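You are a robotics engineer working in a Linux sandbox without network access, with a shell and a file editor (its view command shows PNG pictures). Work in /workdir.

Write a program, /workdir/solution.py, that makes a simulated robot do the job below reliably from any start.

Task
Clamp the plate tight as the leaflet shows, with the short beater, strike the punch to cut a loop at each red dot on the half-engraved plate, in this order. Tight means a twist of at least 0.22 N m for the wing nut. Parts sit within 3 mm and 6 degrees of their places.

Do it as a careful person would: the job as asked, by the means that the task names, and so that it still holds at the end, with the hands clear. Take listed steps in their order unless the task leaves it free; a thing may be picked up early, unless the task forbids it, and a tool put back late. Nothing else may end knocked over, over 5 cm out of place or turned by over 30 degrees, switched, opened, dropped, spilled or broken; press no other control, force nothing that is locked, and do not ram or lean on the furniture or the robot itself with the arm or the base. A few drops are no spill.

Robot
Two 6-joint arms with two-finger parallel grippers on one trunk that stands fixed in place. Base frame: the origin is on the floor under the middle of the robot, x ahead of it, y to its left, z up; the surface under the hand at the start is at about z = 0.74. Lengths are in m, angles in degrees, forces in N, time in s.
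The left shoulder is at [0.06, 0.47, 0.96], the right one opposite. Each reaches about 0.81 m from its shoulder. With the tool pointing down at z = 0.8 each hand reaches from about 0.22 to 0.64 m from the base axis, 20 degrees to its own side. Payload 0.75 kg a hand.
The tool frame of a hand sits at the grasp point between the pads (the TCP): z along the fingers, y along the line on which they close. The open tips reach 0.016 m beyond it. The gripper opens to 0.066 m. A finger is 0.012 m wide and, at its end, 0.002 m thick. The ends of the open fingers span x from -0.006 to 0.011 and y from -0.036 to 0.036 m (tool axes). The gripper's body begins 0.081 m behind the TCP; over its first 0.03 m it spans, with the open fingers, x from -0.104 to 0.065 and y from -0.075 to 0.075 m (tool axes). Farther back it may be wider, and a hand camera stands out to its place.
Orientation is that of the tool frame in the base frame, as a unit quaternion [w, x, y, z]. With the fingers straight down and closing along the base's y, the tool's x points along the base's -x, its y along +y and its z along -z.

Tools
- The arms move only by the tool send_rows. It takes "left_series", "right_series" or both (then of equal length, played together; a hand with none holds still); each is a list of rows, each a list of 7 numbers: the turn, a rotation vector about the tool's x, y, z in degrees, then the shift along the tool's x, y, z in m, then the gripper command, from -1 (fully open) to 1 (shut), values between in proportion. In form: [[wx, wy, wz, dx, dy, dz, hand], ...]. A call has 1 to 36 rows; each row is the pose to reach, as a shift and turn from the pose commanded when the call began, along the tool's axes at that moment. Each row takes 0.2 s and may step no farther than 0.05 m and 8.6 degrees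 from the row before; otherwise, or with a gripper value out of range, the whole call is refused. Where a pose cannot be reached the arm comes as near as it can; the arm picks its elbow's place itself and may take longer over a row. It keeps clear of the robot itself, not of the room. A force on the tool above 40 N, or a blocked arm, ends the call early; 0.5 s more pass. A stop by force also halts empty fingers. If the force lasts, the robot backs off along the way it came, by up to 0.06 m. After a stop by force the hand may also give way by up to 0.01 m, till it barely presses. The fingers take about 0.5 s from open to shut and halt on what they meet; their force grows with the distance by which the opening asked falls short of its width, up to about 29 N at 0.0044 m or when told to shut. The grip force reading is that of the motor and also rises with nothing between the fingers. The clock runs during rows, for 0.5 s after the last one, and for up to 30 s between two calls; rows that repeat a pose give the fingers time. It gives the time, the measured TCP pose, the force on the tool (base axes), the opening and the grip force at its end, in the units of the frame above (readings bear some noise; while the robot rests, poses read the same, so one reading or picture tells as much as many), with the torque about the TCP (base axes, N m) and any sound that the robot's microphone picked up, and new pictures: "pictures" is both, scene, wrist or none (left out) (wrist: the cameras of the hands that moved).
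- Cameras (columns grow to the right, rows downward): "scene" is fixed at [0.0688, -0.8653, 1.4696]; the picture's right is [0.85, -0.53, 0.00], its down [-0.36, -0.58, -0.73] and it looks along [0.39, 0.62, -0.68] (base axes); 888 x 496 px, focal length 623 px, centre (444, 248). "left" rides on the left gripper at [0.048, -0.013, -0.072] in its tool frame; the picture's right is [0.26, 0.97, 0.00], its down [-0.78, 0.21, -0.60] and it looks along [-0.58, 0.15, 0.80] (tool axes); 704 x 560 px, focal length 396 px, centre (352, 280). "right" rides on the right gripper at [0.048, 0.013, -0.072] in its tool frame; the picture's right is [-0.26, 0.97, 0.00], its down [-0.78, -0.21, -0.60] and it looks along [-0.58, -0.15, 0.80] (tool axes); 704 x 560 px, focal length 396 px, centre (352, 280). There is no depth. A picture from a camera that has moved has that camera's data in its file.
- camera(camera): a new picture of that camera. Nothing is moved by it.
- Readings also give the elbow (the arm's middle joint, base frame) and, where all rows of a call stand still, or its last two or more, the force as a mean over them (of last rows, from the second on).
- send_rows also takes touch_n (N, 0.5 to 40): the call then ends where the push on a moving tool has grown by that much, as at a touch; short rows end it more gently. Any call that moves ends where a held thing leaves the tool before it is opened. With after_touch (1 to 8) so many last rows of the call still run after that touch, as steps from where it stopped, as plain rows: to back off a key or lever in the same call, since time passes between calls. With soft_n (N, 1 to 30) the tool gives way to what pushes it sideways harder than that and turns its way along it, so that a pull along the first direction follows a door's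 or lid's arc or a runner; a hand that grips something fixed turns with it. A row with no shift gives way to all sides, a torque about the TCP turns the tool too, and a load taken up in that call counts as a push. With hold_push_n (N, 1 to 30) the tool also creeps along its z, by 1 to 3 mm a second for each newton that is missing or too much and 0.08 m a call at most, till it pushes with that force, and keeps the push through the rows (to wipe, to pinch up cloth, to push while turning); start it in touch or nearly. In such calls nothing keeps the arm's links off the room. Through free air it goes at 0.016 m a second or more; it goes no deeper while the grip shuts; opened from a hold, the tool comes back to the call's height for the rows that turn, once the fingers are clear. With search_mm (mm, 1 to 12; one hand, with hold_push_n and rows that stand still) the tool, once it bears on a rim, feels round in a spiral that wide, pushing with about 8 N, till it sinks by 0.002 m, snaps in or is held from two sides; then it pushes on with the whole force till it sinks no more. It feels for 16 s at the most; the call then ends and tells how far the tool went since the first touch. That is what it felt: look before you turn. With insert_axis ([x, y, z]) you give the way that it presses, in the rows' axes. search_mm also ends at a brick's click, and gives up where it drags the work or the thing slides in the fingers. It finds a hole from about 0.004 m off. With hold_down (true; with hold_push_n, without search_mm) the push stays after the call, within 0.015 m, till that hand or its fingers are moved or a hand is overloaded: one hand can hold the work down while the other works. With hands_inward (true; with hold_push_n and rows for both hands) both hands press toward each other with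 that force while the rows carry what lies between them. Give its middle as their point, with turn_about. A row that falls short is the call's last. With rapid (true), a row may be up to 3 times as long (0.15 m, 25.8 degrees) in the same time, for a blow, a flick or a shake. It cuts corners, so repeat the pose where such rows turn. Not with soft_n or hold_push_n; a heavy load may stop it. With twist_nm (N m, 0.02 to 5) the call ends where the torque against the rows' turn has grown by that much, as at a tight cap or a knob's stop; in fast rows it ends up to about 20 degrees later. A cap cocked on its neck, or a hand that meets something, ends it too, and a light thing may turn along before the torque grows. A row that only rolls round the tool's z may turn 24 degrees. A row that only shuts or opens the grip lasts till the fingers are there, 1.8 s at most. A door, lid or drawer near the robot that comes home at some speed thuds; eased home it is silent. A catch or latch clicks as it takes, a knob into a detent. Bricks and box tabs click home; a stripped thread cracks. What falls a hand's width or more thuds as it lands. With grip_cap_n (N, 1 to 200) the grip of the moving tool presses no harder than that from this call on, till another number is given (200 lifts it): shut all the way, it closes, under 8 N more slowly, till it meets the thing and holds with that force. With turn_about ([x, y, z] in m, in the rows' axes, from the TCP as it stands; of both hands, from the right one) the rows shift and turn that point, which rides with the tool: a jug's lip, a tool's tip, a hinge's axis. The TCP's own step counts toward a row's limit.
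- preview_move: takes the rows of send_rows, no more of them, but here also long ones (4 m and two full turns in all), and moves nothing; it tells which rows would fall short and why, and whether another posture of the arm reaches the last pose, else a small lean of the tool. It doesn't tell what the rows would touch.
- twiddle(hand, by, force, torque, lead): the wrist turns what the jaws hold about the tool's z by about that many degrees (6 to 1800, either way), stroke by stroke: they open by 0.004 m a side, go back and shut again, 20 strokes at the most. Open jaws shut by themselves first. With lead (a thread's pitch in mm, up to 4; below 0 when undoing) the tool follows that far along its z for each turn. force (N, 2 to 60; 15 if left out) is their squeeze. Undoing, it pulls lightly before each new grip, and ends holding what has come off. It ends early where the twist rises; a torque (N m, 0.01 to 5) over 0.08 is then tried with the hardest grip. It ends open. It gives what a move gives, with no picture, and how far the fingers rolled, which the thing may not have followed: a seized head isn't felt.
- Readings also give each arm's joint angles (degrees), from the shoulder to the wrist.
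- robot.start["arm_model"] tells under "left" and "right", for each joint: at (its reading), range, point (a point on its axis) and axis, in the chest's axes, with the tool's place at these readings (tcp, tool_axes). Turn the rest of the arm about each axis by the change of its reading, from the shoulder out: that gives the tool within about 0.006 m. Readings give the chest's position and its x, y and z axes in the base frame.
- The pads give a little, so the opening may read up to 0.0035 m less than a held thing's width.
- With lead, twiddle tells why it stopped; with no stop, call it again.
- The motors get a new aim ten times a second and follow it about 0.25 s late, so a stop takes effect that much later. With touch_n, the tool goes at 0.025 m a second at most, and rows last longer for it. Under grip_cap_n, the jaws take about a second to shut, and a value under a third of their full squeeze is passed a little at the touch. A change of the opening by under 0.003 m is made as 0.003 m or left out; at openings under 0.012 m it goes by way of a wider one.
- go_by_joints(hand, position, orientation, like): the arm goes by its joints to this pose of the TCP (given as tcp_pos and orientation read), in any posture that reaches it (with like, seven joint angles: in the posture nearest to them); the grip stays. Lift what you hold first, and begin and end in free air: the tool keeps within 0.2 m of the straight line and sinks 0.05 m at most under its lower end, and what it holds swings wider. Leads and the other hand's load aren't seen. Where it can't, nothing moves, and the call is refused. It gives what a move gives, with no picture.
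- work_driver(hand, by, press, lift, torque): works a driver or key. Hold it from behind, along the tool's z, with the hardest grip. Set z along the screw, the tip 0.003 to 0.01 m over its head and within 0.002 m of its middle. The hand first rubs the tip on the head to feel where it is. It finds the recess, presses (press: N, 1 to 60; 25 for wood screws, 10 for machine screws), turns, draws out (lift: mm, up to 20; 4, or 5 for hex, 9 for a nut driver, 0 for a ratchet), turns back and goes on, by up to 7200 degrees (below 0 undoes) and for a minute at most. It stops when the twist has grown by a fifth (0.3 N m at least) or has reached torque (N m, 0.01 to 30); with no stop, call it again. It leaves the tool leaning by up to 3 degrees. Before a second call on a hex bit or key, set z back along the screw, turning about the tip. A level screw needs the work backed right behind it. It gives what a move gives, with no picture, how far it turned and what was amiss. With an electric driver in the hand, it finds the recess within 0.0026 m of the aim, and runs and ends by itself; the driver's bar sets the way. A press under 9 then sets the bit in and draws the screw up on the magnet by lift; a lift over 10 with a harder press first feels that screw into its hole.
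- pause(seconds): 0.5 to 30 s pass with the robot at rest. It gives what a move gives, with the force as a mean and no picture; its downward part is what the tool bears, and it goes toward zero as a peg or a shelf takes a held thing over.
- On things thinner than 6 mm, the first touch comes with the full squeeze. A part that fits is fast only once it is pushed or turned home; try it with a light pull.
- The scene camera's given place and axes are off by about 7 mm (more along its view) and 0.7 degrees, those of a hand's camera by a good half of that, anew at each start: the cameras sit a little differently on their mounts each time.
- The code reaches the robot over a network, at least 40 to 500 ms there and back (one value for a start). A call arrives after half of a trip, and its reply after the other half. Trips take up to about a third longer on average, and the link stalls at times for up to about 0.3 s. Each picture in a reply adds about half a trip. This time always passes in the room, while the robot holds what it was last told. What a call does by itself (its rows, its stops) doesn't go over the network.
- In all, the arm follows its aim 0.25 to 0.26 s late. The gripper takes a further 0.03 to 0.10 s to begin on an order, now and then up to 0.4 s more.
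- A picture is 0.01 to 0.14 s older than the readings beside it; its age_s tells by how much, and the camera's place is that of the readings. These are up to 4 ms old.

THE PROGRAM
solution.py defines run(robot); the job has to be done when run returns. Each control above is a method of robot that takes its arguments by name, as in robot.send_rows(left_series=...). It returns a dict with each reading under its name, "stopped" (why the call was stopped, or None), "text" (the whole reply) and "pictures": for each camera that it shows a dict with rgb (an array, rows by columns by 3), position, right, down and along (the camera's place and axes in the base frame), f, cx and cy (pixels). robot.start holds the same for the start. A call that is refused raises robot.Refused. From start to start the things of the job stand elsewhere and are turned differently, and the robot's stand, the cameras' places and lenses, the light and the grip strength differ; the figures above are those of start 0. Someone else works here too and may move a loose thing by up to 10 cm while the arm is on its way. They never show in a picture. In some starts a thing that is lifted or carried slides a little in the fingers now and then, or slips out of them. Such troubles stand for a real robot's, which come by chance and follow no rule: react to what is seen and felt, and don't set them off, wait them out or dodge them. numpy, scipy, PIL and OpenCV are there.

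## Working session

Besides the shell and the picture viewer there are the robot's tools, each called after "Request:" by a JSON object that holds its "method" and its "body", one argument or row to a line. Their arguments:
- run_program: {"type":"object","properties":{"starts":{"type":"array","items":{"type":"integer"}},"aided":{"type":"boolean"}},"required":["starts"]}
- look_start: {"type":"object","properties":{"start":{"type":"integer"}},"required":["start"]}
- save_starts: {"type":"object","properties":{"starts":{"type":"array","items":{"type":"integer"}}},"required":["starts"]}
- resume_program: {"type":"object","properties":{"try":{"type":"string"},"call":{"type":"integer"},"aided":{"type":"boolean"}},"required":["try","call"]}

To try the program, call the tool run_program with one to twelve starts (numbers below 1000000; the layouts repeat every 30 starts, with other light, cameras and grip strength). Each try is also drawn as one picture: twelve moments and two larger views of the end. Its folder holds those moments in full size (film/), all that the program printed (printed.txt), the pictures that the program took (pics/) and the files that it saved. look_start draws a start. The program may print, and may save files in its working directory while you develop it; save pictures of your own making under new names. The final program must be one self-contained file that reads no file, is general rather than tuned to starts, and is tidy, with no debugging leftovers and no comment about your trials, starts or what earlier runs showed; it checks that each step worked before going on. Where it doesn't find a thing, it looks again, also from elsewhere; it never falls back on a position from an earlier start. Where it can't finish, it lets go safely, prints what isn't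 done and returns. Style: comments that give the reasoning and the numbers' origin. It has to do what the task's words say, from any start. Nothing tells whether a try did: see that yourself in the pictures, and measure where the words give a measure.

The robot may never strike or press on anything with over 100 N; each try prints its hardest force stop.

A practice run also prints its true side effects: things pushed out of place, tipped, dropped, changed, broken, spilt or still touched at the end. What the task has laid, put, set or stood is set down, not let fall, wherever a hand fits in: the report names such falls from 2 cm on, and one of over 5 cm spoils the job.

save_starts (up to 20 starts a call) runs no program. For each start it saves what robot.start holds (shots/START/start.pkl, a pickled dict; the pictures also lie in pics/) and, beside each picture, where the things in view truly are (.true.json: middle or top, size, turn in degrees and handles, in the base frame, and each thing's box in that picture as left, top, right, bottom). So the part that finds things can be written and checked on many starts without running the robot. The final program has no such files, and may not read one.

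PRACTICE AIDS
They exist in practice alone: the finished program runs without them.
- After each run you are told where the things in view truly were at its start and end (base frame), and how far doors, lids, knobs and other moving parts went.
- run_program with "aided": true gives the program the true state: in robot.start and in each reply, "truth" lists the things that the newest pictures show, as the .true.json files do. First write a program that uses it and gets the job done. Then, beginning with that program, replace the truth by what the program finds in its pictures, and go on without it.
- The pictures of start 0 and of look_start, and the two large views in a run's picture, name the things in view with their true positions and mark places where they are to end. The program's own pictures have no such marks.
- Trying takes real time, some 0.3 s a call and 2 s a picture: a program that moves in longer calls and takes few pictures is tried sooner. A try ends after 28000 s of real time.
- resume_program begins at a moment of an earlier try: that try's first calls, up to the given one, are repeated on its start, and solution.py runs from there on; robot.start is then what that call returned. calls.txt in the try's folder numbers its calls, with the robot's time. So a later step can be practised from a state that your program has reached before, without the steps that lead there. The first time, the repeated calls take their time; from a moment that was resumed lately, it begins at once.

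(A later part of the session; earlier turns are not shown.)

```bash
cd /workdir; cat src/78_build*; cat src/55_search*
```

```text
# ----------------------------------------------------------------------------------------------
# Putting the clamp together
# ----------------------------------------------------------------------------------------------

def get_clear(shop, trouble):
    """After a stop or a slip: lifts the hands that are down at work. Gives the things that are missing."""
    note("trouble:", trouble)
    dbg("TROUBLE", trouble)
    dropped = [trouble.thing] if isinstance(trouble, Moved) else []
    for arm in shop.arms.values():
        with contextlib.suppress(Lost, Stopped):
            arm.send([arm.command] * 3)         # the fingers get time to shut on nothing
        if arm.hold and not arm.hold.firm:
            dropped.append(arm.hold.thing)
            arm.hold.thing.pose = arm.hold.pose
            arm.hold, arm.load = None, 0.0
            dbg("dropped", dropped[-1], arm.look(), pos(dropped[-1].pose), tru(shop, arm, dropped[-1].name))
        if arm.tool[2, 3] < TABLE + 0.2 and arm is not shop.waiting:
            with contextlib.suppress(Lost, Stopped):
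                arm.rise(0.04)
    return dropped


def recover(shop, thing, trouble, place=None):
    """Gets back to empty hands, and to knowing where a thing is. It may have got into its place after all."""
    for attempt in range(3):
        get_clear(shop, trouble)
        try:
            for arm in shop.arms.values():
                if arm.hold:
                    put_back(arm.hold)
            if place and np.linalg.norm((thing.middle - pos(shop.block @ place.pose))[:2]) < 0.02:
                last, poses = thing.pose, shop.block @ place.pose @ KINDS[thing.name].alike
                thing.pose = poses[np.argmin(angle_between(poses[:, :3, 0], last[:3, 0]))]
                with contextlib.suppress(Lost):
                    return place.claim(thing, inspect(shop, shop.nearest_arm(thing.middle), thing, 3, False))
            return shop.find_again(thing)
        except (Lost, Stopped) as again:
            trouble = again
    raise Failed(f"trouble with a {thing.name}: {trouble}")


def start_station(shop, thing, terrain):
    kind = KINDS[thing.name]
    return Station(kind, thing.pose, terrain, (kind.width, kind.wide))


def fetch(shop, thing):
    """Brings a part that no grip suits to an easier spot or rest, or else a part that is in its way."""
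    neighbours = [t for t in shop.things if t.name in SMALL_PARTS and not t.placed and t is not thing]
    for part in [thing] + [t for t in neighbours if np.linalg.norm(t.middle - thing.middle) < 0.12]:
        kind = STRAP_ON_EDGE if part.name == "strap" and abs(part.pose[2, 2]) < 0.5 else KINDS[part.name]
        terrain = shop.terrain(part)
        move = plan_fetch(kind, part.pose, terrain, shop.terrain(), shop.block, shop.rng)
        sweep = not move and plan_rake(kind, part.pose, terrain, shop.block, shop.rng)
        if move or sweep:
            if move: dbg("fetch", part, move.kind.exact, move.side, move.cost, pos(move.start), pos(move.end))
            else: dbg("rake", part, sweep.side, sweep.cost, pos(part.pose) * 1e3, sweep.way * 1e3, angle_between(sweep.tool[:3, 2], -EZ), (pos(sweep.tool @ shift(FINGER_END))[2] - TABLE) * 1e3)
            try:
                if sweep:
                    rake(shop, part, sweep)
                elif hold := take(shop, part, move):
                    set_down(hold, move.end, move.settle)
            except (Lost, Stopped) as trouble:
                recover(shop, part, trouble)
            return True
    return False


def fetch_early(shop, places):
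    """Fetches the parts that the finished clamp would shut off, while the block is still bare."""
    clamp = [(KINDS[place.name].shape, shop.block @ place.pose) for place in places]
    for thing in [t for t in shop.things if t.name in SMALL_PARTS]:
        for attempt in range(8):
            if start_station(shop, thing, Terrain(shop.standing(thing) + clamp)).least < 3 or not fetch(shop, thing):
                break


def goal_station(shop, place, thing):
    kind, (poses, slack) = KINDS[place.name], place.choices()
    for aim in (1, 0):                          # parts are put by sight, and may brush a stud if need be
        goal = Station(kind, shop.block @ poses, Terrain(shop.standing(thing), aim), (kind.width, kind.loose), slack)
        if np.isfinite(goal.least):
            return goal
    raise Failed(f"no hand reaches the place of a {place.name}")


def fit_part(shop, place):
    """Brings a part into its place and sees that it sits there."""
    kind = KINDS[place.name]
    spare = [t for t in shop.things if t.name == place.name and not t.placed]
    goal = goal_station(shop, place, spare[0])
    starts = [start_station(shop, t, shop.terrain(t)) for t in spare]
    thing = spare[np.argmin([min(Move(kind, start, goal).cost, start.least + 10) for start in starts])]
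    for attempt in range(14):
        try:
            terrain = shop.terrain(thing)
            start = start_station(shop, thing, terrain)
            move = np.isfinite(start.least) and plan_move(kind, start, goal_station(shop, place, thing), terrain, shop.block, shop.rng)
            if not move:
                if not fetch(shop, thing):
                    shop.find_again(thing)      # it may not lie quite as it seemed
                continue
            dbg("plan", thing, move.side, move.settle is None, move.cost, move.total, move.searched,
                int(angle_between((move.start @ move.grip)[:3, 2], -EZ)), int(angle_between((move.end @ move.grip)[:3, 2], -EZ)))
            hold = take(shop, thing, move)
            if hold and move.settle is not None:
                set_down(hold, move.end, move.settle)
            elif hold:
                end = inv(shop.block) @ move.end
                insert(hold, end, place.entry + place.pose[2, 3] - end[2, 3])
                thing.pose = shift(0, 0, place.pose[2, 3] - end[2, 3]) @ move.end
                place.claim(thing, inspect(shop, hold.arm, thing, 0.8 if place.entry else 3))
        except (Lost, Stopped) as trouble:
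            recover(shop, thing, trouble, place)
        if thing.placed:
            return
    raise Failed(f"a {place.name} could not be brought into its place")


# ----------------------------------------------------------------------------------------------
# Finding things. Views are laid onto one level chart; there a coloured thing shows as its
# footprint and a metal one as the circle of its top. Each likely spot is then put to the test
# by fitting the thing's shape to the views.
# ----------------------------------------------------------------------------------------------

def worktop(block):
    """Corners of the table up to the leaflet's back; the block is screwed down on its middle line."""
    return pos(block)[:2] + np.array([[-0.22, -0.615], [0.38, 0.615]])


def resting(shape, T=np.eye(4)):
    """The turn T, with the shape's middle over the origin and its lowest point at height zero."""
    T = shift(-apply(T, shape.middle[None])[0]) @ T
    return shift(0, 0, -apply(T, shape.corners)[:, 2].min()) @ T


class Look:
    """How a sort of thing is recognised.

    `colour`: its redness and yellowness over the table's, and their spread (none for bare metal);
    `period`: the turn after which it looks the same; `rests`: the ways it lies on a level top.
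    """

    def __init__(self, name, count, shape, colour, period, *rests):
        self.name, self.count, self.shape, self.colour, self.period = name, count, shape, colour, period
        self.rests = [resting(shape, T) for T in rests or [np.eye(4)]]

    def likeness(self, F, table):
        """How well features agree with its colour. Where red or green is burnt out, redness or
        yellowness may be higher than they read."""
        off = (F - table)[..., 1:] - self.colour[:2]
        burnt = F @ np.array([[1, 1], [2 / 3, -1 / 3], [1 / 3, 1 / 3]]) > np.log(258)
        off = np.where(burnt & (off < 0), off * [0.2, 0.7], off)
        return np.exp(-0.5 * (off ** 2).sum(-1) / self.colour[2] ** 2)


LOOKS = [
    Look("stand", 1, STAND, (0.15, 0.26, 0.06), 0),
    Look("ring", 1, RING, (0.41, 0.36, 0.08), 0),
    Look("plate", 1, PLATE, None, 360),
    Look("beater", 1, BEATER, (0.26, 0.05, 0.09), 360),
    Look("strap", 3, STRAP, (-0.41, -0.43, 0.16), 180),
    Look("nut", 3, NUT, (0.18, 0.55, 0.16), 360, turn(0, 110), np.eye(4)),
    Look("anvil", 1, ANVIL, None, 0),
    Look("post", 3, POST, None, 0),
]
FALLEN = [
    Look("post", 1, POST, None, 180, turn(1, 90)),
    Look("strap", 1, STRAP, (-0.41, -0.43, 0.16), 180, turn(0, 90)),
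    Look("nut", 1, NUT, (0.18, 0.55, 0.16), 360, turn(0, 99)),     # on its hub alone
    Look("punch", 1, PUNCH, (-0.65, -0.08, 0.2), 360, turn(1, 87.7)),
]


def correlate(values, kernel):
    return cv2.filter2D(values.astype(np.float32), -1, kernel.astype(np.float32), borderType=cv2.BORDER_CONSTANT)


def under(shape, T, cell):
    """The cells round the origin that lie under a shape."""
    n = int((shape.radius + 12 * MM) / cell)
    x, y = np.mgrid[-n:n + 1, -n:n + 1] * cell
    covered = sum(solid.roof(T, x, y) for solid in shape.solids) > 0
    return covered & (np.hypot(x, y) > shape.hollow[0] * MM) if shape is RING else covered


def footprint(shape, T, cell):
    """A kernel that is positive under a shape and negative in a strip round it, each part summing to one."""
    covered = under(shape, T, cell)
    away = cv2.distanceTransform((~covered).astype(np.uint8), cv2.DIST_L2, 3) * cell
    strip = (away > 4 * MM) & (away < 12 * MM)
    return covered / covered.sum() - 0.7 * strip / strip.sum()


def contour(shape, T, cell):
    """A kernel that answers to `edge_directions` along a shape's footprint."""
    covered = cv2.GaussianBlur(under(shape, T, cell).astype(np.float32), (0, 0), 0.9)
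    kernel = (np.gradient(covered, axis=0) + 1j * np.gradient(covered, axis=1)) ** 2
    return kernel / abs(kernel).sum()


def mosaic(chart, views, others, measure):
    """The mean over the views of some measure of their features, with zero where none sees the chart."""
    total, weight = 0, 0.01
    for view in views:
        F, seen = chart.lay(view, others)
        if seen.any():
            total, weight = total + measure(F, view.arm.table_colour) * seen, weight + seen
    return total / weight + np.zeros(chart.points.shape[:2])


def edge_directions(F, table):
    """Edges as complex numbers of twice their normal's angle, so that either contrast adds up."""
    F = cv2.GaussianBlur(F - table, (0, 0), 0.7) * [1, 2, 1.5]
    g = np.gradient(F, axis=0) + 1j * np.gradient(F, axis=1)
    return (g ** 2).sum(-1) / ((abs(g) ** 2).sum(-1) + 0.035 ** 2)


def likely_spots(views, look, rest, area, level, others):
    """Poses where a thing may lie in one way, the likeliest first."""
    height, margin = apply(rest, look.shape.corners)[:, 2].max(), np.array([[-0.02], [0.02]])
    yaws = np.arange(0, look.period, 10) if look.period and look.shape is not PLATE else [0]
    if look.colour:
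        chart = Chart(*area + margin, level + 0.7 * height, 2 * MM)
        like = mosaic(chart, views, others, look.likeness)
        scores = np.array([correlate(like, footprint(look.shape, turn(2, yaw) @ rest, chart.cell)) for yaw in yaws])
    else:
        # A cylinder is seen by the rim of its top, or by its flanks if it lies.
        chart = Chart(*area + margin, level + (height - 0.5 * MM if len(yaws) == 1 else height / 2), 1.25 * MM)
        edges = mosaic(chart, views, others, edge_directions)
        kernels = [contour(look.shape, turn(2, yaw) @ rest, chart.cell) for yaw in yaws]
        scores = 1.5 * np.array([correlate(edges.real, k.real) + correlate(edges.imag, k.imag) for k in kernels])
    score = scores.max(0) * ((chart.points[..., :2] > area[0]) & (chart.points[..., :2] < area[1])).all(-1)
    while score.max() > 0.12:
        at = np.unravel_index(np.argmax(score), score.shape)
        spot = chart.points[at]
        yield shift(spot[0], spot[1], level) @ turn(2, yaws[scores[:, at[0], at[1]].argmax()]) @ rest, score.max()
        score[np.linalg.norm(chart.points - spot, axis=-1) < min(look.shape.radius, 0.04)] = 0


def clearest(views, shape, T, others, count=3):
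    """The few views that show most of a thing."""
    def worth(view):
        points = apply(T, shape.corners[::len(shape.corners) // 24 + 1])
        shown = (view.inside(view.project(points), 4) & ~view.hidden(points, others)).mean()
        return max(shown - 0.3, 0) / np.linalg.norm(pos(view.camera) - points.mean(0))
    worths = np.array([worth(view) for view in views])
    return [views[k] for k in np.argsort(-worths)[:count] if worths[k] > 0]


def dots_heading(views, T):
    """The turn of a plate about its middle that brings its three dots onto the reddest spots."""
    turns = np.arange(0, 360, 2.0)
    points = apply(T @ turn(2, turns), DOTS).reshape(-1, 3)
    score = np.zeros(len(turns))
    for view in views:
        uv = view.project(points)
        red = cv2.dilate(features(view.image)[..., 1] - view.arm.table_colour[1], np.ones((7, 7)))
        score += (np.clip(sample(red, uv) - 0.35, -0.1, 0.3) * (view.inside(uv) & ~view.hidden(points))).reshape(-1, 3).sum(1)
    return turns[np.argmax(np.convolve(np.r_[score[-1], score, score[0]], np.ones(3), "valid"))], score.max()


def examine(views, look, guess, others, dropped):
    """The best fit of a thing near a guessed pose. If it was dropped, it may lean on something."""
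    views = clearest(views, look.shape, guess, others)
    if not views:
        return Fit(guess, 0.0, 0, None)
    spin = 15 if look.period else 0.01
    prior = freedom([8, 8, 1.5], [0.5, 0.5, spin])
    reach = 7 * MM * views[0].f / np.linalg.norm(pos(views[0].camera) - pos(guess))
    reaches = np.round(np.geomspace(reach, 3, 5))
    middle = apply(guess, look.shape.middle[None])[0]
    if look.name == "plate":
        guess = fit_shape(views, look.shape, guess, prior, reaches, others).pose
        heading_, seen = dots_heading(views, guess)
        guess = guess @ turn(2, heading_)
        if seen < 0.3:
            return Fit(guess, 0.0, 0, None)
    elif look.period == 360:
        # A footprint says little about which way round a thing lies.
        starts = about(middle, turn(2, np.arange(0, 360, 30 if look.name == "nut" else 180))) @ guess
        guess = max((fit_shape(views[:2], look.shape, T, prior, reaches[::2], others) for T in starts),
                    key=lambda fit: fit.match).pose

    def judged(prior):
        # Far from the block the views disagree by a millimetre or two, so each is judged on its own.
        fit, near = fit_shape(views, look.shape, guess, prior, reaches, others), freedom([1.5] * 3, [0.5, 0.5, 2])
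        fit.match = np.mean([fit_shape([view], look.shape, fit.pose, near, (5, 3), others).match for view in views])
        return fit

    fit = judged(prior)
    if dropped and len(views) > 1 and fit.match < 0.6:
        leaning = judged(freedom([8, 8, 8], [15, 15, spin]))
        if leaning.match > fit.match + 0.15:
            return leaning
    return fit


def search(views, look, standing, count, area, base=None, dropped=False):
    """Up to `count` things of one sort that are not among those known to be standing there.

    `base`: shape and pose of the block or the plate, to search on that instead of the table.
    """
    level = TABLE if base is None else base[1][2, 3] + PLATE_FLOOR * MM * (base[0] is PLATE)
    others = [(solid, T) for shape, T in standing for solid in shape.solids
              if apply(T, solid.corners)[:, 2].max() > level + 2 * MM and (base is None or T is not base[1] or shape is BLOCK)]
    found = []
    for rest in look.rests:
        tried = 0
        for guess, score in likely_spots(views, look, rest, area, level, others):
            middle = apply(guess, look.shape.middle[None])[0]
            core = np.array([middle, [*middle[:2], level + 6 * MM]])
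            if (any(solid.depth(apply(inv(T), core)).min() < 4 * MM for solid, T in others)
                    or base and np.linalg.norm((middle - pos(base[1]))[:2]) > base[0].radius):
                continue
            found.append(examine(views, look, guess, others, dropped))
            found[-1].rank = found[-1].match + 0.4 * score
            tried += 1
            if tried >= count + (8 if look.name == "post" else 2):
                break
    best = []
    for fit in sorted(found, key=lambda fit: -fit.rank):
        middle = pos(fit.pose @ shift(look.shape.middle))
        if fit.match > 0.3 and all(np.linalg.norm(middle - pos(f.pose @ shift(look.shape.middle))) > 0.016 for f in best):
            best.append(fit)
    return best[:count]


def table_colour(views, block):
    """The table's features as one camera shows them; most of what is round the block is table."""
    chart = Chart(*worktop(block), TABLE, 0.01)
    beside = np.linalg.norm(chart.points - pos(block), axis=-1) > BLOCK.radius + 0.02
    return np.median(np.concatenate([F[seen & beside] for F, seen in map(chart.lay, views)]), 0)


def spot_leaflet(views, block):
    """The leaflet, which leans on a stand behind the block, by its white lower edge."""
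    chart = Chart(pos(block)[:2] + (0.1, -0.42), pos(block)[:2] + (0.38, 0.42), TABLE + 4 * MM, 2 * MM)
    white = mosaic(chart, views, [(solid, block) for solid in BLOCK.solids],
                   lambda F, table: np.clip((F - table)[..., 0] / 0.45, 0, 1) * (abs((F - table)[..., 1] + 0.03) < 0.1) - 0.5)
    cells = np.stack(np.broadcast_arrays(*np.mgrid[-125:126, -125:126], 0), -1) * 2.0
    yaws, scores = np.arange(-24, 24.1, 1.5), []
    for yaw in yaws:
        x, y = np.moveaxis(cells @ turn(2, yaw)[:3, :3], -1, 0)[:2]
        kernel = (abs(x) < 20) * (abs(y) < 240) * np.where((x > 0) & (abs(y) < 210), 1, -1)
        scores.append(correlate(white, kernel / abs(kernel).sum()))
    k = np.argmax(np.max(scores, (1, 2)))
    return shift(*chart.peak(scores[k])[:2], TABLE) @ turn(2, yaws[k]) if scores[k].max() > 0.1 else None
```

```bash
cd /workdir; cat src/70_shop.py; cat src/65_places.py; cat src/90_run.py
```

```text
# ----------------------------------------------------------------------------------------------
# The workplace: what stands where, and safe ways between postures
# ----------------------------------------------------------------------------------------------

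PARKED = np.array([0, -25, 115, 0, 80, 0.0])    # folded back, high over the arm's own side
# Swing of the hand from the way it reaches, pitch, lean and distance of the views of the block.
CALIBRATION_VIEWS = [(-20, -5, 0, 0.4), (-58, 5, 10, 0.29), (68, -10, -20, 0.25), (-12, 15, -10, 0.21),
                     (-95, -15, 15, 0.23)]
# Middles of the views of the table (y towards the arm's own side); they overlap by half.
SWEEP = [(0.66, 0.14), (0.68, 0.33), (0.62, 0.52), (0.42, 0.54), (0.42, 0.38), (0.4, 0.2)]


class Thing:
    def __init__(self, name, shape, pose):
        self.name, self.shape, self.pose = name, shape, pose
        self.placed = False

    @property
    def middle(self):
        return apply(self.pose, self.shape.middle[None])[0]

    @property
    def round(self):
        """Whether it looks the same however it is turned on the spot."""
        return self.name in ("anvil", "ring", "post", "stand", "punch") and abs(self.pose[2, 2]) > 0.9


def hand_skin(arm, opening):
    """Points on a hand and on what it holds, in the tool's frame."""
    load = [arm.hold.load] if arm.hold else []
    return np.concatenate([BODY_SKIN, finger_points(opening)[::3], *load])


class Shop:
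    def __init__(self, robot):
        self.arms = {side: Arm(robot, side) for side in SIDES}
        self.calibration = Calibration(self.arms)
        self.things = []
        self.waiting, self.in_the_way = None, []    # an arm that stays over the block, and its shapes
        self.rng = np.random.default_rng(0)

    @property
    def block(self):
        return self.calibration.block

    def standing(self, *without):
        block = [] if self.block is None else [(BLOCK, self.block)]
        without += tuple(arm.hold.thing for arm in self.arms.values() if arm.hold)
        return block + [(t.shape, t.pose) for t in self.things if t not in without]

    def named(self, name):
        return [thing for thing in self.things if thing.name == name]

    def hold_on(self, thing):
        return next((arm.hold for arm in self.arms.values() if arm.hold and arm.hold.thing is thing), None)

    def in_stand(self, punch):
        return (not self.hold_on(punch) and punch.round
                and np.linalg.norm(pos(punch.pose) - pos(self.named("stand")[0].pose)) < 0.02)

    def terrain(self, *without):
        return Terrain(self.standing(*without) + self.in_the_way)

    def solids(self, near, *without, block=True):
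        """What may hide something near a point from a hand camera. The plate is open to what lies in it."""
        return [(solid, T) for shape, T in self.standing(*without)[not block:] for solid in shape.solids
                if 0.075 * (shape is PLATE) <= np.linalg.norm(apply(T, shape.middle[None])[0] - near) < shape.radius + 0.25]

    def park(self, arm):
        if abs(arm.q - PARKED).max() > 5:
            self.travel(arm, PARKED)

    def end_waiting(self):
        """Frees the arm that stays over the block, once the other is out of its way."""
        for arm in self.arms.values():
            if self.waiting not in (None, arm):
                self.park(arm)
        self.waiting, self.in_the_way = None, []

    def travel(self, arm, goal, terrain=None, margin=0.02):
        """Goes up, across and down to a posture, no higher than is needed to clear everything."""
        for other in self.arms.values():
            if other not in (arm, self.waiting) and abs(goal - PARKED).max() > 5:
                self.park(other)
        terrain, skin = terrain or self.terrain(), hand_skin(arm, arm.opening)
        start, end = arm.tool, fk(arm.side, goal)
        ways = []

        def consider(first, across, last):
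            stops = [first[-1], *across, last[0]]
            path = np.concatenate([np.linspace(a, b, 40) for a, b in zip(stops, stops[1:])])
            ways.append((terrain.gap(terrain.wide, fk(arm.side, path), skin).min(), first, across, last))
            return ways[-1][0]

        for height in TABLE + np.array([0, 0.08, 0.11, 0.14, 0.17, 0.21, 0.26, 0.32, 0.38]):
            first = arm.line(start, shift((height - start[2, 3]) * EZ) @ start, 0.04) if height > start[2, 3] else [arm.q]
            last = [goal]
            for k in range(int(np.ceil((height - end[2, 3]) / 0.04))):
                last.insert(0, posture(arm.side, shift(min(0.04 * k + 0.04, height - end[2, 3]) * EZ) @ end, last[0]))
            if consider(first, [], last) > margin:
                break
        # Where the other arm is too tall to go over, detours round it are tried at random.
        if max(way[0] for way in ways) < 0:
            for _, first, _, last in 30 * ways[3:]:
                via = np.clip(self.rng.normal((first[-1] + last[0]) / 2, 20), Q_LOW, Q_HIGH)
                if consider(first, [via], last) > margin / 2:
                    break
        gap, first, across, last = max(ways, key=lambda way: way[0])
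        if gap < 0:
            raise Failed("there is no clear way for the arm")
        if across: dbg("DETOUR", len(ways), gap)
        arm.follow(first + across + last, 0.03 if arm.hold else 0.044)

    # -- looking about --

    def peek(self, arm, target, distance, swing=0.0, pitch=-15, lean=0.0):
        """A view of a point from some distance, with the hand swung round by so many degrees."""
        outward = unit((target - SHOULDER[arm.side]) * [1, 1, 0])
        T = viewpoint(arm, target, distance, heading(outward) + swing, pitch, lean)
        terrain, skin = self.terrain(), hand_skin(arm, MAX_OPENING)
        # What is too far for a view from above is looked at more and more from the side.
        for tip in range(0, 70, 3):
            tipped = about(target, twist(np.r_[0, 0, 0, np.radians(tip) * np.cross(outward, EZ)])) @ T
            if joint_room(ik(arm.side, tipped)) > 3 and terrain.gap(terrain.wide, tipped[None], skin)[0] > 0.03:
                self.travel(arm, ik(arm.side, tipped), terrain)
                return [arm.look()]
        return []

    def calibrate(self, arm):
        """Looks at the block from postures that differ in every joint, till five views agree."""
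        views, sighted, side = [], 0, np.sign(-SHOULDER[arm.side][1])
        for k, (swing, pitch, lean, distance) in enumerate(2 * CALIBRATION_VIEWS):
            known = self.block is not None
            target = pos(self.block) if known else np.array([0.47, 0, BLOCK_TOP])
            for view in self.peek(arm, target, distance + 0.01 * k, side * (swing + 4 * k), pitch, side * lean):
                views.append(view)
                fit = spot_block(view, target if known else None)
                if fit:
                    self.calibration.add(view, fit)
                    sighted += 1
            if sighted >= 5 or (sighted == 4 and k >= 4):
                break
        if sighted < 3:
            raise Failed(f"the {arm.side} camera does not find the block")
        mount = spot_fingers(views)
        if mount:
            self.calibration.mounts[arm.side] = mount
            self.calibration.solve()
        return views

    def sweep(self, arm, swing=0.0):
        """Views that cover an arm's half of the table; shut fingers hide less of them."""
        arm.open_to(0)
        side = np.sign(SHOULDER[arm.side][1])
        return [view for x, y in SWEEP for view in self.peek(arm, np.array([x, side * y, TABLE]), 0.34, swing)]

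    def nearest_arm(self, point):
        return self.arms[nearest_side(point)]

    def find(self, looks, count, views, near=None):
        """Poses of things not yet known. Doubtful ones get a closer look, missing ones a wider search.
        A thing that went astray `near` some point may also lie on the block or in the plate."""
        astray, standing = near is not None, self.standing()
        bases = [None] + [base for base in standing if astray and base[0] in (BLOCK, PLATE)]
        for attempt in range(6):
            close = astray and attempt < 3
            area, fits = worktop(self.block), []
            if close:
                area = np.clip([near[:2] - 0.16, near[:2] + 0.16], *area)
            for look, base in itertools.product(looks, bases):
                patch = area if base is None else np.clip(pos(base[1])[:2] + np.array([[-1], [1]]) * base[0].radius, *area)
                if (patch[1] - patch[0]).min() > 0.02:
                    fits += search(views, look, standing, count, patch, base, astray)
            fits = sorted(fits, key=lambda fit: -fit.rank)[:count]
            doubtful = [fit for fit in fits if fit.match < (0.48 if attempt else 0.6)]
            dbg("find", looks[0].name, attempt, [round(f.match, 2) for f in fits], *([pos(fits[0].pose) * 1e3, fits[0].pose[2, :3]] if astray and fits else []))
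            if len(fits) == count and not doubtful:
                return [fit.pose for fit in fits]
            swing = (70, -70, 0)[attempt % 3]
            for fit in doubtful:
                views += self.peek(self.nearest_arm(pos(fit.pose)), pos(fit.pose), 0.2, swing, 0)
            if close:
                views += self.peek(self.nearest_arm(near), near, 0.33, swing)
            elif len(fits) < count or attempt % 2:
                for arm in self.arms.values():
                    views += self.sweep(arm, swing)
        raise Failed(f"a {looks[0].name} was not found")

    def survey(self):
        """Calibrates both arms and finds everything on the table."""
        for arm in self.arms.values():
            arm.anchor(PARKED)
        views = []
        for arm in reversed(self.arms.values()):
            own = self.calibrate(arm)
            own += self.sweep(arm)
            arm.table_colour = table_colour(own, self.block)
            views += own
        for view in views:
            view.locate()
        leaflet = spot_leaflet(views, self.block)
        if leaflet is not None:
            self.things.append(Thing("leaflet", LEAFLET, leaflet))
        for look in LOOKS:
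            self.things += [Thing(look.name, look.shape, T) for T in self.find([look], look.count, views)]
            if look.name == "stand":
                self.things.append(Thing("punch", PUNCH, self.things[-1].pose @ shift(0, 0, PUNCH_IN_STAND)))

    def find_again(self, thing):
        """Looks for a thing that was moved or has slipped away, first round where it was."""
        near, arm = np.append(thing.middle[:2], TABLE + 0.02), self.nearest_arm(thing.middle)
        gone = [thing] + [t for t in self.named("punch") if thing.name == "stand" and self.in_stand(t)]
        self.things = [t for t in self.things if t not in gone]
        arm.open_to(0)
        try:
            looks = [look for look in LOOKS + FALLEN if look.name == thing.name]
            views = self.peek(arm, near, 0.33) + self.peek(arm, near, 0.25, -60, 0)
            before, thing.pose = thing.pose, self.find(looks, 1, views, near)[0]
            for punch in gone[1:]:
                punch.pose = shift(pos(thing.pose) - pos(before)) @ punch.pose
        finally:
            self.things += gone


# ----------------------------------------------------------------------------------------------
# The clamp as the leaflet shows it, in the block's frame and in the leaflet's order. Of three
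# like parts the far one comes first, while the hand can still lean over the near places.
# ----------------------------------------------------------------------------------------------

class Place:
    """Where a part belongs. `entry`: how many mm over that it meets the rim or stud that guides it;
    nothing guides the plate."""

    def __init__(self, name, station, radius, height, entry, skew=0):
        self.name, self.entry = name, entry * MM
        self.pose = turn(2, station) @ shift(radius * MM, 0, height * MM) @ turn(2, skew)
        self.thing = None

    def choices(self):
        """The poses in which the part may be brought, and what each costs."""
        if self.name == "nut":
            return self.pose @ turn(2, np.arange(0, 180, 7.5)), None
        if self.name == "post":
            # The far one is reached only with the stud between the fingers and the hand close over
            # the plate's rim. Half way in it is guided enough to be let go.
            rises, spins = np.repeat([0, 2.5, 5], 3), np.tile([0, 2.5, 5], 3)
            return self.pose @ shift(0, 0, rises * MM) @ turn(2, spins), rises / 8
        return self.pose, None

    def met_by(self, pose):
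        """Whether a part at this pose is in place, by two thirds of the 3 mm and 6 degrees allowed."""
        off = inv(self.pose) @ pose
        period = {"plate": 360, "strap": 180}.get(self.name)
        slanted = min(angle_between(off[:3, 2], [EZ, -EZ]))
        dbg("met", self.name, pos(off) * 1e3, slanted, heading(off[:3, 0]))
        if self.name == "nut":                  # it hangs loosely on its stud as yet
            return np.linalg.norm(pos(off)) < 4 * MM and slanted < 10
        # Heights are seen less well from above; a part that rests on a rim is at least 4.7 mm too high.
        return (np.linalg.norm(pos(off)[:2]) < 2.2 * MM and pos(off)[2] < 3 * MM and slanted < 4
                and not (period and abs(wrap(heading(off[:3, 0]), period)) > 4))

    def claim(self, thing, pose):
        thing.placed = self.met_by(pose)
        self.thing = thing if thing.placed else None


STRAP_TOP, NUT_LOOSE = 52, 59.3                 # mm; a nut slides down its stud that far by itself
STRAP_SKEW = 2.5                                # degrees; tightening drags a strap about that far back


def leaflet_places():
    return ([Place("anvil", 0, 0, 0, 5.3), Place("ring", 0, 0, 0, 4.7), Place("plate", 0, 0, 12, 0)]
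            + [Place("post", a, SOCKET_CIRCLE, 0, SOCKET_HEIGHT) for a in STATIONS]
            + [Place("strap", a, STUD_CIRCLE, 40, STUD_HEIGHT - 40, STRAP_SKEW) for a in STATIONS]
            + [Place("nut", a, STUD_CIRCLE, NUT_LOOSE + 1, STUD_HEIGHT - NUT_LOOSE - 1) for a in STATIONS])


# ----------------------------------------------------------------------------------------------
# The job
# ----------------------------------------------------------------------------------------------

def let_go(shop):
    """Puts back whatever the hands hold, and takes them out of the way."""
    for arm in sorted(2 * list(shop.arms.values()), key=lambda arm: arm is shop.waiting):
        try:
            if arm.hold and arm.hold.thing.name == "punch":
                return_punch(arm.hold, arm.hold.origin)
            elif arm.hold:
                put_back(arm.hold)
            shop.park(arm)
        except Failed as trouble:
            get_clear(shop, trouble)


def run(robot):
    shop, places = Shop(robot), leaflet_places()
    to_do = ["put the clamp together", "tighten the wing nuts", "cut the loops and put the tools back"]
    try:
        shop.survey()
        fetch_early(shop, places)
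        for place in places:
            fit_part(shop, place)
        to_do.pop(0)
        tighten_clamp(shop, places)
        to_do.pop(0)
        Chasing(shop).finish()
        to_do.pop(0)
    except Failed as trouble:
        dbg("GIVE UP", trouble)
        note("giving up:", trouble)
    let_go(shop)
    note("not done: " + "; ".join(to_do) if to_do else "done")
```

```bash
cd /workdir; cat src/30_vision.py; cat tmp/fc.py; cat tmp/cases.py; cat tmp/fb.py
```

```text
# ----------------------------------------------------------------------------------------------
# Fitting shapes to pictures
# ----------------------------------------------------------------------------------------------

def features(colours):
    """Lightness, redness and yellowness as log ratios, so that the light's strength drops out."""
    c = np.log(colours + 10)
    return np.stack([c.mean(-1), c[..., 0] - c[..., 1], c[..., 1] - c[..., 2]], -1)


def sample(image, uv):
    """The image at pixel positions of any array shape."""
    flat = uv.reshape(-1, 2).astype(np.float32)
    rows = np.resize(flat, (len(flat) // 1000 + 1, 1000, 2))
    values = cv2.remap(image, rows[..., 0], rows[..., 1], cv2.INTER_LINEAR, borderMode=cv2.BORDER_REPLICATE)
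    return values.reshape(rows.shape[0] * 1000, -1)[:len(flat)].reshape(uv.shape[:-1] + image.shape[2:])


class View:
    """A picture from a hand camera, with the arm's state when it was taken."""

    def __init__(self, arm, picture):
        self.arm, self.motors, self.opening = arm, arm.motors.copy(), arm.opening
        self.image = cv2.GaussianBlur(picture["rgb"].astype(np.float32), (0, 0), 0.6)
        light = features(self.image)[..., 0]
        self.grain = np.median(abs(light - cv2.GaussianBlur(light, (0, 0), 2))[light > np.median(light)])
        self.f = picture["f"]
        self.centre = np.array([picture["cx"], picture["cy"]]) - 0.5     # pixels count from their middles
        self.locate()

    def locate(self):
        """Takes the camera's place from the arm's latest calibration."""
        self.tool = fk(self.arm.side, self.motors + self.arm.offsets)
        self.camera = self.tool @ self.arm.mount

    def project(self, points):
        v = (points - pos(self.camera)) @ self.camera[:3, :3]
        return v[..., :2] / np.maximum(v[..., 2:], 0.005) * self.f + self.centre

    def inside(self, uv, border=0.0):
        size = np.array(self.image.shape[1::-1])
        return ((uv > border) & (uv < size - 1 - border)).all(-1)

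    def on_plane(self, uv, z):
        """Where the rays through these pixels meet the level plane at height z."""
        d = (np.asarray(uv, float) - self.centre) / self.f
        rays = np.concatenate([d, np.ones(d.shape[:-1] + (1,))], -1) @ self.camera[:3, :3].T
        return pos(self.camera) + rays * ((z - pos(self.camera)[2]) / np.minimum(rays[..., 2:], -1e-3))

    def fingers(self):
        return [(SLIM_FINGER, self.tool @ T) for T in both_fingers(self.opening)]

    def hidden(self, points, others=(), margin=1.5 * MM):
        """Which points lie behind the camera's own fingers or behind other (solid, pose) pairs."""
        hidden = np.zeros(len(points), bool)
        for solid, T in self.fingers() + list(others):
            back = inv(T)
            hidden |= solid.hides(apply(back, pos(self.camera)[None])[0], apply(back, points), margin)
        return hidden

    def runs_across(self, uv, normals):
        """Whether the picture changes along the normals there, and not so much sideways."""
        spots = uv[:, None] + np.array([[-1], [0], [1]]) * normals[:, None]
        changes = [(features(sample(self.image, spots + way[:, None]))
                    - features(sample(self.image, spots - way[:, None]))) ** 2
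                   for way in (1.5 * normals, 1.5 * normals[:, ::-1] * [1, -1])]
        return changes[0].sum((1, 2)) > 3 * changes[1].sum((1, 2))

    def find_edges(self, uv, normals, contrasts, reach):
        """Along each normal, the offset in pixels of the best edge within reach, and its strength."""
        t = np.arange(-reach - 2.5, reach + 2.51, 0.5)
        line = uv[:, None] + t[:, None] * normals[:, None]
        along = (normals[:, ::-1] * [1, -1])[:, None]
        profile = sum(sample(self.image, line + s * along) for s in (-1, 0, 1)) / 3
        F = features(profile)
        step = (F[:, 1:-9] + F[:, 3:-7] - F[:, 7:-3] - F[:, 9:-1]) / 2
        # Where no contrast is known any step counts, less the gentle slope of a shadow round it.
        slope = (F[:, :-10] + F[:, 1:-9] - F[:, 3:-7] - F[:, 2:-8]
                 + F[:, 7:-3] + F[:, 8:-2] - F[:, 9:-1] - F[:, 10:]) / 2
        strength = np.where(contrasts.any(1)[:, None], (step * contrasts[:, None]).sum(-1),
                            np.linalg.norm((step - 0.5 * slope) * [1.5, 1.5, 1], axis=-1))
        t = t[5:-5]
        best = np.argmax(strength * (1 - 0.4 * (t / reach) ** 2), 1)
        k = np.arange(len(best))
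        # The logarithm would pull an edge to its dark side, so the plain colours place it.
        window = profile[k[:, None], best[:, None] + np.arange(1, 10)]
        fall = np.einsum("nkc,nc->nk", window[:, :-1] - window[:, 1:], window[:, 0] - window[:, -1])
        fall = np.maximum(fall, 0) ** 2
        fine = fall @ (np.arange(8) - 3.5) * 0.5 / (fall.sum(1) + 1e-9)
        return t[best] + fine, strength[k, best]


def outline(view, shape, T, spacing=4.0):
    """Points on a shape's edges as a view sees it: in its own frame, with normals and contrasts."""
    eye = apply(inv(T), pos(view.camera)[None])[0]
    found = []
    for solid in shape.outlined:
        uv = view.project(apply(T, solid.corners))
        a = cv2.convexHull(uv.astype(np.float32), returnPoints=False)[:, 0]
        b = np.roll(a, -1)
        length = np.linalg.norm(uv[b] - uv[a], axis=1)
        ends = np.cumsum(length)
        s = np.arange(0, ends[-1], max(spacing, ends[-1] / 150))
        k = np.searchsorted(ends, s, side="right")
        part = (1 - (ends[k] - s) / length[k])[:, None]
        points = solid.corners[a[k]] * (1 - part) + solid.corners[b[k]] * part
        normals = unit((uv[b] - uv[a])[k][:, ::-1] * [1, -1])
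        normals *= np.sign(((uv[a[k]] - uv.mean(0)) * normals).sum(1))[:, None]
        keep = np.ones(len(points), bool)
        for other in shape.solids:
            if other is not solid:
                # Outlines of one material merge, so there the solid behind counts too.
                merge = other.contrast == solid.contrast
                keep &= ~other.hides(eye, eye + (points - eye) * (2 if merge else 0.99), 0.2 * MM)
        found.append((points[keep], normals[keep], solid.contrast))
    for rim in shape.rims:
        if (eye - rim.centre)[2] * rim.facing <= 0:
            continue
        pixels = 2 * np.pi * rim.radius * view.f / np.linalg.norm(eye - rim.centre)
        out = circle(1, 0, n=int(np.clip(pixels / spacing, 12, 200)))
        points = rim.centre + rim.radius * out
        toward = (unit(eye - points) * out).sum(1)
        keep = {"near": toward > 0.03, "far": toward < -0.03, "all": toward > -2}[rim.half]
        for solid in shape.solids:
            if solid.depth(rim.centre) > MM or rim.radius > 0.1:
                keep &= ~solid.hides(eye, eye + (points - eye) * 0.98, 0.2 * MM)
        uv = view.project(apply(T, points))
        normals = unit((np.roll(uv, 1, 0) - np.roll(uv, -1, 0))[:, ::-1] * [1, -1])
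        normals *= np.sign(((view.project(apply(T, points + 1e-4 * out)) - uv) * normals).sum(1))[:, None]
        found.append((points[keep], normals[keep], rim.contrast))
    return (np.concatenate([p for p, _, _ in found]), np.concatenate([n for _, n, _ in found]),
            np.concatenate([np.tile(c or (0, 0, 0), (len(p), 1)) for p, _, c in found]))


class Fit:
    """A fitted pose; `match` is the share of the `count` expected edge points that were found."""

    def __init__(self, pose, match, count, information):
        self.pose, self.match, self.count, self.information = pose, match, count, information


def freedom(shifts, turns, axes=np.eye(4)):
    """How far a fit may stray from its guess (mm, degrees, along some axes), as an information matrix."""
    A = np.kron(np.eye(2), axes[:3, :3])
    return A @ np.diag(np.r_[np.array(shifts) * MM, np.radians(turns)] ** -2.0) @ A.T


def fit_shape(views, shape, guess, prior, reaches=(12, 8, 5, 3, 3), others=(), start=None):
    """Moves a shape from a guessed pose till its outline lies on the edges in the views."""
    T = (guess if start is None else start).copy()
    match, count, H = 0.0, 0, prior
    for reach in reaches:
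        pairs, count = [], 0
        for view in views:
            points, normals, contrasts = outline(view, shape, T)
            uv = view.project(apply(T, points))
            seen = view.inside(uv, 4)
            seen[seen] = ~view.hidden(apply(T, points[seen]), others)
            if seen.sum() >= 4:
                offsets, strength = view.find_edges(uv[seen], normals[seen], contrasts[seen], reach)
                # Bare steel on the grey table gives the faintest edges; grain stays under this.
                edge = strength > np.where(contrasts[seen].any(1), 0.12, np.clip(14 * view.grain, 0.06, 0.12))
                target = uv[seen] + offsets[:, None] * normals[seen]
                edge &= contrasts[seen].any(1) | view.runs_across(target, normals[seen])
                pairs.append((view, points[seen][edge], normals[seen][edge], target[edge]))
                count += seen.sum()
        if not pairs:
            return Fit(T, 0.0, 0, prior)
        for _ in range(4):
            residual, slopes = [], []
            for view, points, normals, target in pairs:
                P = apply(T, points)
                v = (P - pos(view.camera)) @ view.camera[:3, :3]
                g = np.c_[normals, -(normals * v[:, :2]).sum(1) / v[:, 2]] * (view.f / v[:, 2:])
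                g = g @ view.camera[:3, :3].T
                residual.append(((view.project(P) - target) * normals).sum(1))
                slopes.append(np.c_[g, np.cross(P - pos(T), g)])
            residual, slopes = np.concatenate(residual), np.concatenate(slopes)
            # Neighbouring points share their errors, so they count with three times their scatter.
            scatter = max(0.5, reach / 5)
            weight = 1 / (1 + (residual / scatter) ** 2) / (3 * scatter) ** 2
            H = slopes.T * weight @ slopes + prior
            strayed = np.r_[pos(T) - pos(guess), untwist(T @ inv(guess))[3:]]
            step = -np.linalg.solve(H, slopes.T * weight @ residual + prior @ strayed)
            T = about(pos(T), twist(step)) @ T
        match = (abs(residual) < shape.blur).sum() / count
    return Fit(T, match, count, H)


class Chart:
    """A level plane as a grid, onto which views are laid so that searches are in metres."""

    def __init__(self, low, high, z, cell):
        x, y = (np.arange(a, b, cell) for a, b in zip(low, high))
        self.points = np.stack(np.broadcast_arrays(x[:, None], y[None], z), -1)
        self.cell = cell

    def lay(self, view, others=()):
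        """The view's features on the grid, and where the grid is in sight."""
        uv = view.project(self.points)
        clear = np.ones(view.image.shape[:2], np.float32)
        for k, (solid, T) in enumerate(view.fingers() + list(others)):
            corners = apply(T, solid.corners)
            if ((corners - pos(view.camera)) @ view.camera[:3, 2]).min() > 0 or k < 2:
                hull = cv2.convexHull(np.clip(view.project(corners), -3000, 3000).astype(np.int32))
                cv2.fillConvexPoly(clear, hull, 0)
                cv2.polylines(clear, [hull], True, 0, 13 if k < 2 else 5)
        return features(sample(view.image, uv)), (sample(clear, uv) > 0.99) & view.inside(uv, 2)

    def band(self, values, seen, inner, outer):
        """Mean of the values seen between two radii (mm) round each cell, and the share seen."""
        n = int(outer * MM / self.cell) + 1
        r = np.hypot(*np.mgrid[-n:n + 1, -n:n + 1]) * self.cell / MM
        kernel = ((r >= inner) & (r <= outer)).astype(np.float32)
        total, share = (cv2.filter2D(a.astype(np.float32), -1, kernel / kernel.sum(),
                                     borderType=cv2.BORDER_CONSTANT) for a in (values * seen, seen))
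        return total / np.maximum(share, 0.05), share

    def peak(self, score):
        return self.points[np.unravel_index(np.argmax(score), score.shape)]
from fb import *
def feats(views,look,f,others):
    out=[]
    for v in clearest(views,look.shape,f.pose,others):
        P=apply(f.pose,outline(v,look.shape,f.pose)[0]); vis=(v.inside(v.project(P),4)&~v.hidden(P,others,4*MM)).mean()
        C=apply(f.pose,np.array([[x,y,z] for x in(-4,4) for y in(-4,4) for z in(10,20,30)])*MM)
        ch=np.median(features(sample(v.image,v.project(C)))-v.arm.table_colour,0)[1:]
        out.append('v%.2f c%.2f,%.2f'%(vis,*ch))
    return ' '.join(out)
for c in cases:
    if '165' in c['run'] and c['line'][1:4] not in('270','291','300','390','488'): continue
    if '174' in c['run'] and c['line'][1:4] not in('301','315','325'): continue
    shop,views=load(c); views=views[:2]
    near=np.mean([v.on_plane(v.centre+[0,-100],TABLE) for v in views[:1]],0)
    near=c['found']*MM
    loose=[t for t in shop.named('post') if not t.placed]
    shop.things=[t for t in shop.things if t not in loose]
    standing=shop.standing(); area=np.clip([near[:2]-.2,near[:2]+.2],*worktop(shop.block))
    out=[]; ex=sol.examine
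    def spy(views,look,guess,others,dropped):
        f=ex(views,look,guess,others,dropped); out.append((f,look,others)); return f
    sol.examine=spy
    for look in [l for l in LOOKS+FALLEN if l.name=='post']:
        for base in [None]+[b for b in standing if b[0] in (BLOCK,PLATE)]:
            patch=area if base is None else np.clip(pos(base[1])[:2]+np.array([[-1],[1]])*base[0].radius,*area)
            if (patch[1]-patch[0]).min()>.02: sol.search(views,look,standing,1,patch,base,True)
    sol.examine=ex
    print(c['run'][-12:],c['line'][:4],c['found'].round(),[ (t.middle[:2]*1e3).round() for t in loose])
    for f,look,others in sorted(out,key=lambda x:-x[0].rank)[:4]:
        print('   ',(apply(f.pose,look.shape.middle[None])[0]*1e3).round(),'up' if f.pose[2,2]>.9 else 'LY','m%.2f s%.2f'%(f.match,(f.rank-f.match)/.4),feats(views,look,f,others))
from rv import *
import re,pickle
cases=[]
for R in sorted(glob.glob('/workdir/runs/0[5-9]*')):
    if not os.path.exists(R+'/log.txt') or not os.path.exists(R+'/state_cal.pkl'): continue
    L=open(R+'/log.txt').read().split('\n')
    if not any(re.search(r'find \w+ \d \[.*\] \[',l) for l in L): continue
    P=sorted(f[:-5] for f in glob.glob(R+'/pics/*.json') if 'scene' not in f and 'true' not in f)
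    small=lambda f: cv2.resize(cv2.imread(f),(44,35),interpolation=cv2.INTER_AREA).astype(np.float32)
    S=None
    def index(n):
        global S
        if S is None: S=np.array([small(f+'.png') for f in P])
        return int(np.argmin(abs(S-small(R+'/d%03d.jpg'%n)).mean((1,2,3))))
    st,last,used='cal',None,0
    for i,l in enumerate(L):
        if m:=re.search(r'STATE (\w+)',l): st=m[1]
        if m:=re.search(r'#(\d+)$',l): last,used=int(m[1]),0
        if (m:=re.search(r'find (\w+) 0 \[(.*?)\] \[(.*?)\]',l)) and last and not used:
            used=1; k=index(last)
            nxt=next((int(x[1]) for x in (re.search(r'#(\d+)$',y) for y in L[i:]) if x),None)
            k2=index(nxt) if nxt else len(P)
            take=next((y for y in L[i:] if ' take ' in y),'')
            cases.append(dict(run=R,state=st,name=m[1],pics=P[k+1:k2],found=np.array(m[3].split(),float),line=l,take=take,before=L[i-3:i]))
            print(R[-12:],st,len(P[k+1:k2]),' '.join(l.split())[:75],'|',' '.join(take.split()[2:5]))
pickle.dump(cases,open('cases.pkl','wb'))
from rv import *
import sol,pickle
cases=[c for c in pickle.load(open('cases.pkl','rb')) if c['name']=='post']
def load(c):
    shop=load_state(None,c['run']+'/state_%s.pkl'%c['state'])
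    views=[pic_view(shop,f,0) for f in c['pics'][:4]]
    return shop,views
if __name__=='__main__':
  ims=[]
  for c in cases:
    if '174' in c['run'] or ('165' in c['run'] and '[270' not in c['line']): continue
    shop,views=load(c); p=c['found']*MM
    if '165' in c['run']: p=np.array([.585,-.262,.749])
    for v in views[:2]:
        im=draw(v,[],crop=(p,.04),size=270); cv2.putText(im,c['run'][-6:]+c['line'][:4],(3,15),0,.5,(0,255,0),1); ims.append(im)
  cv2.imwrite('a.png',mont(ims,6))
```

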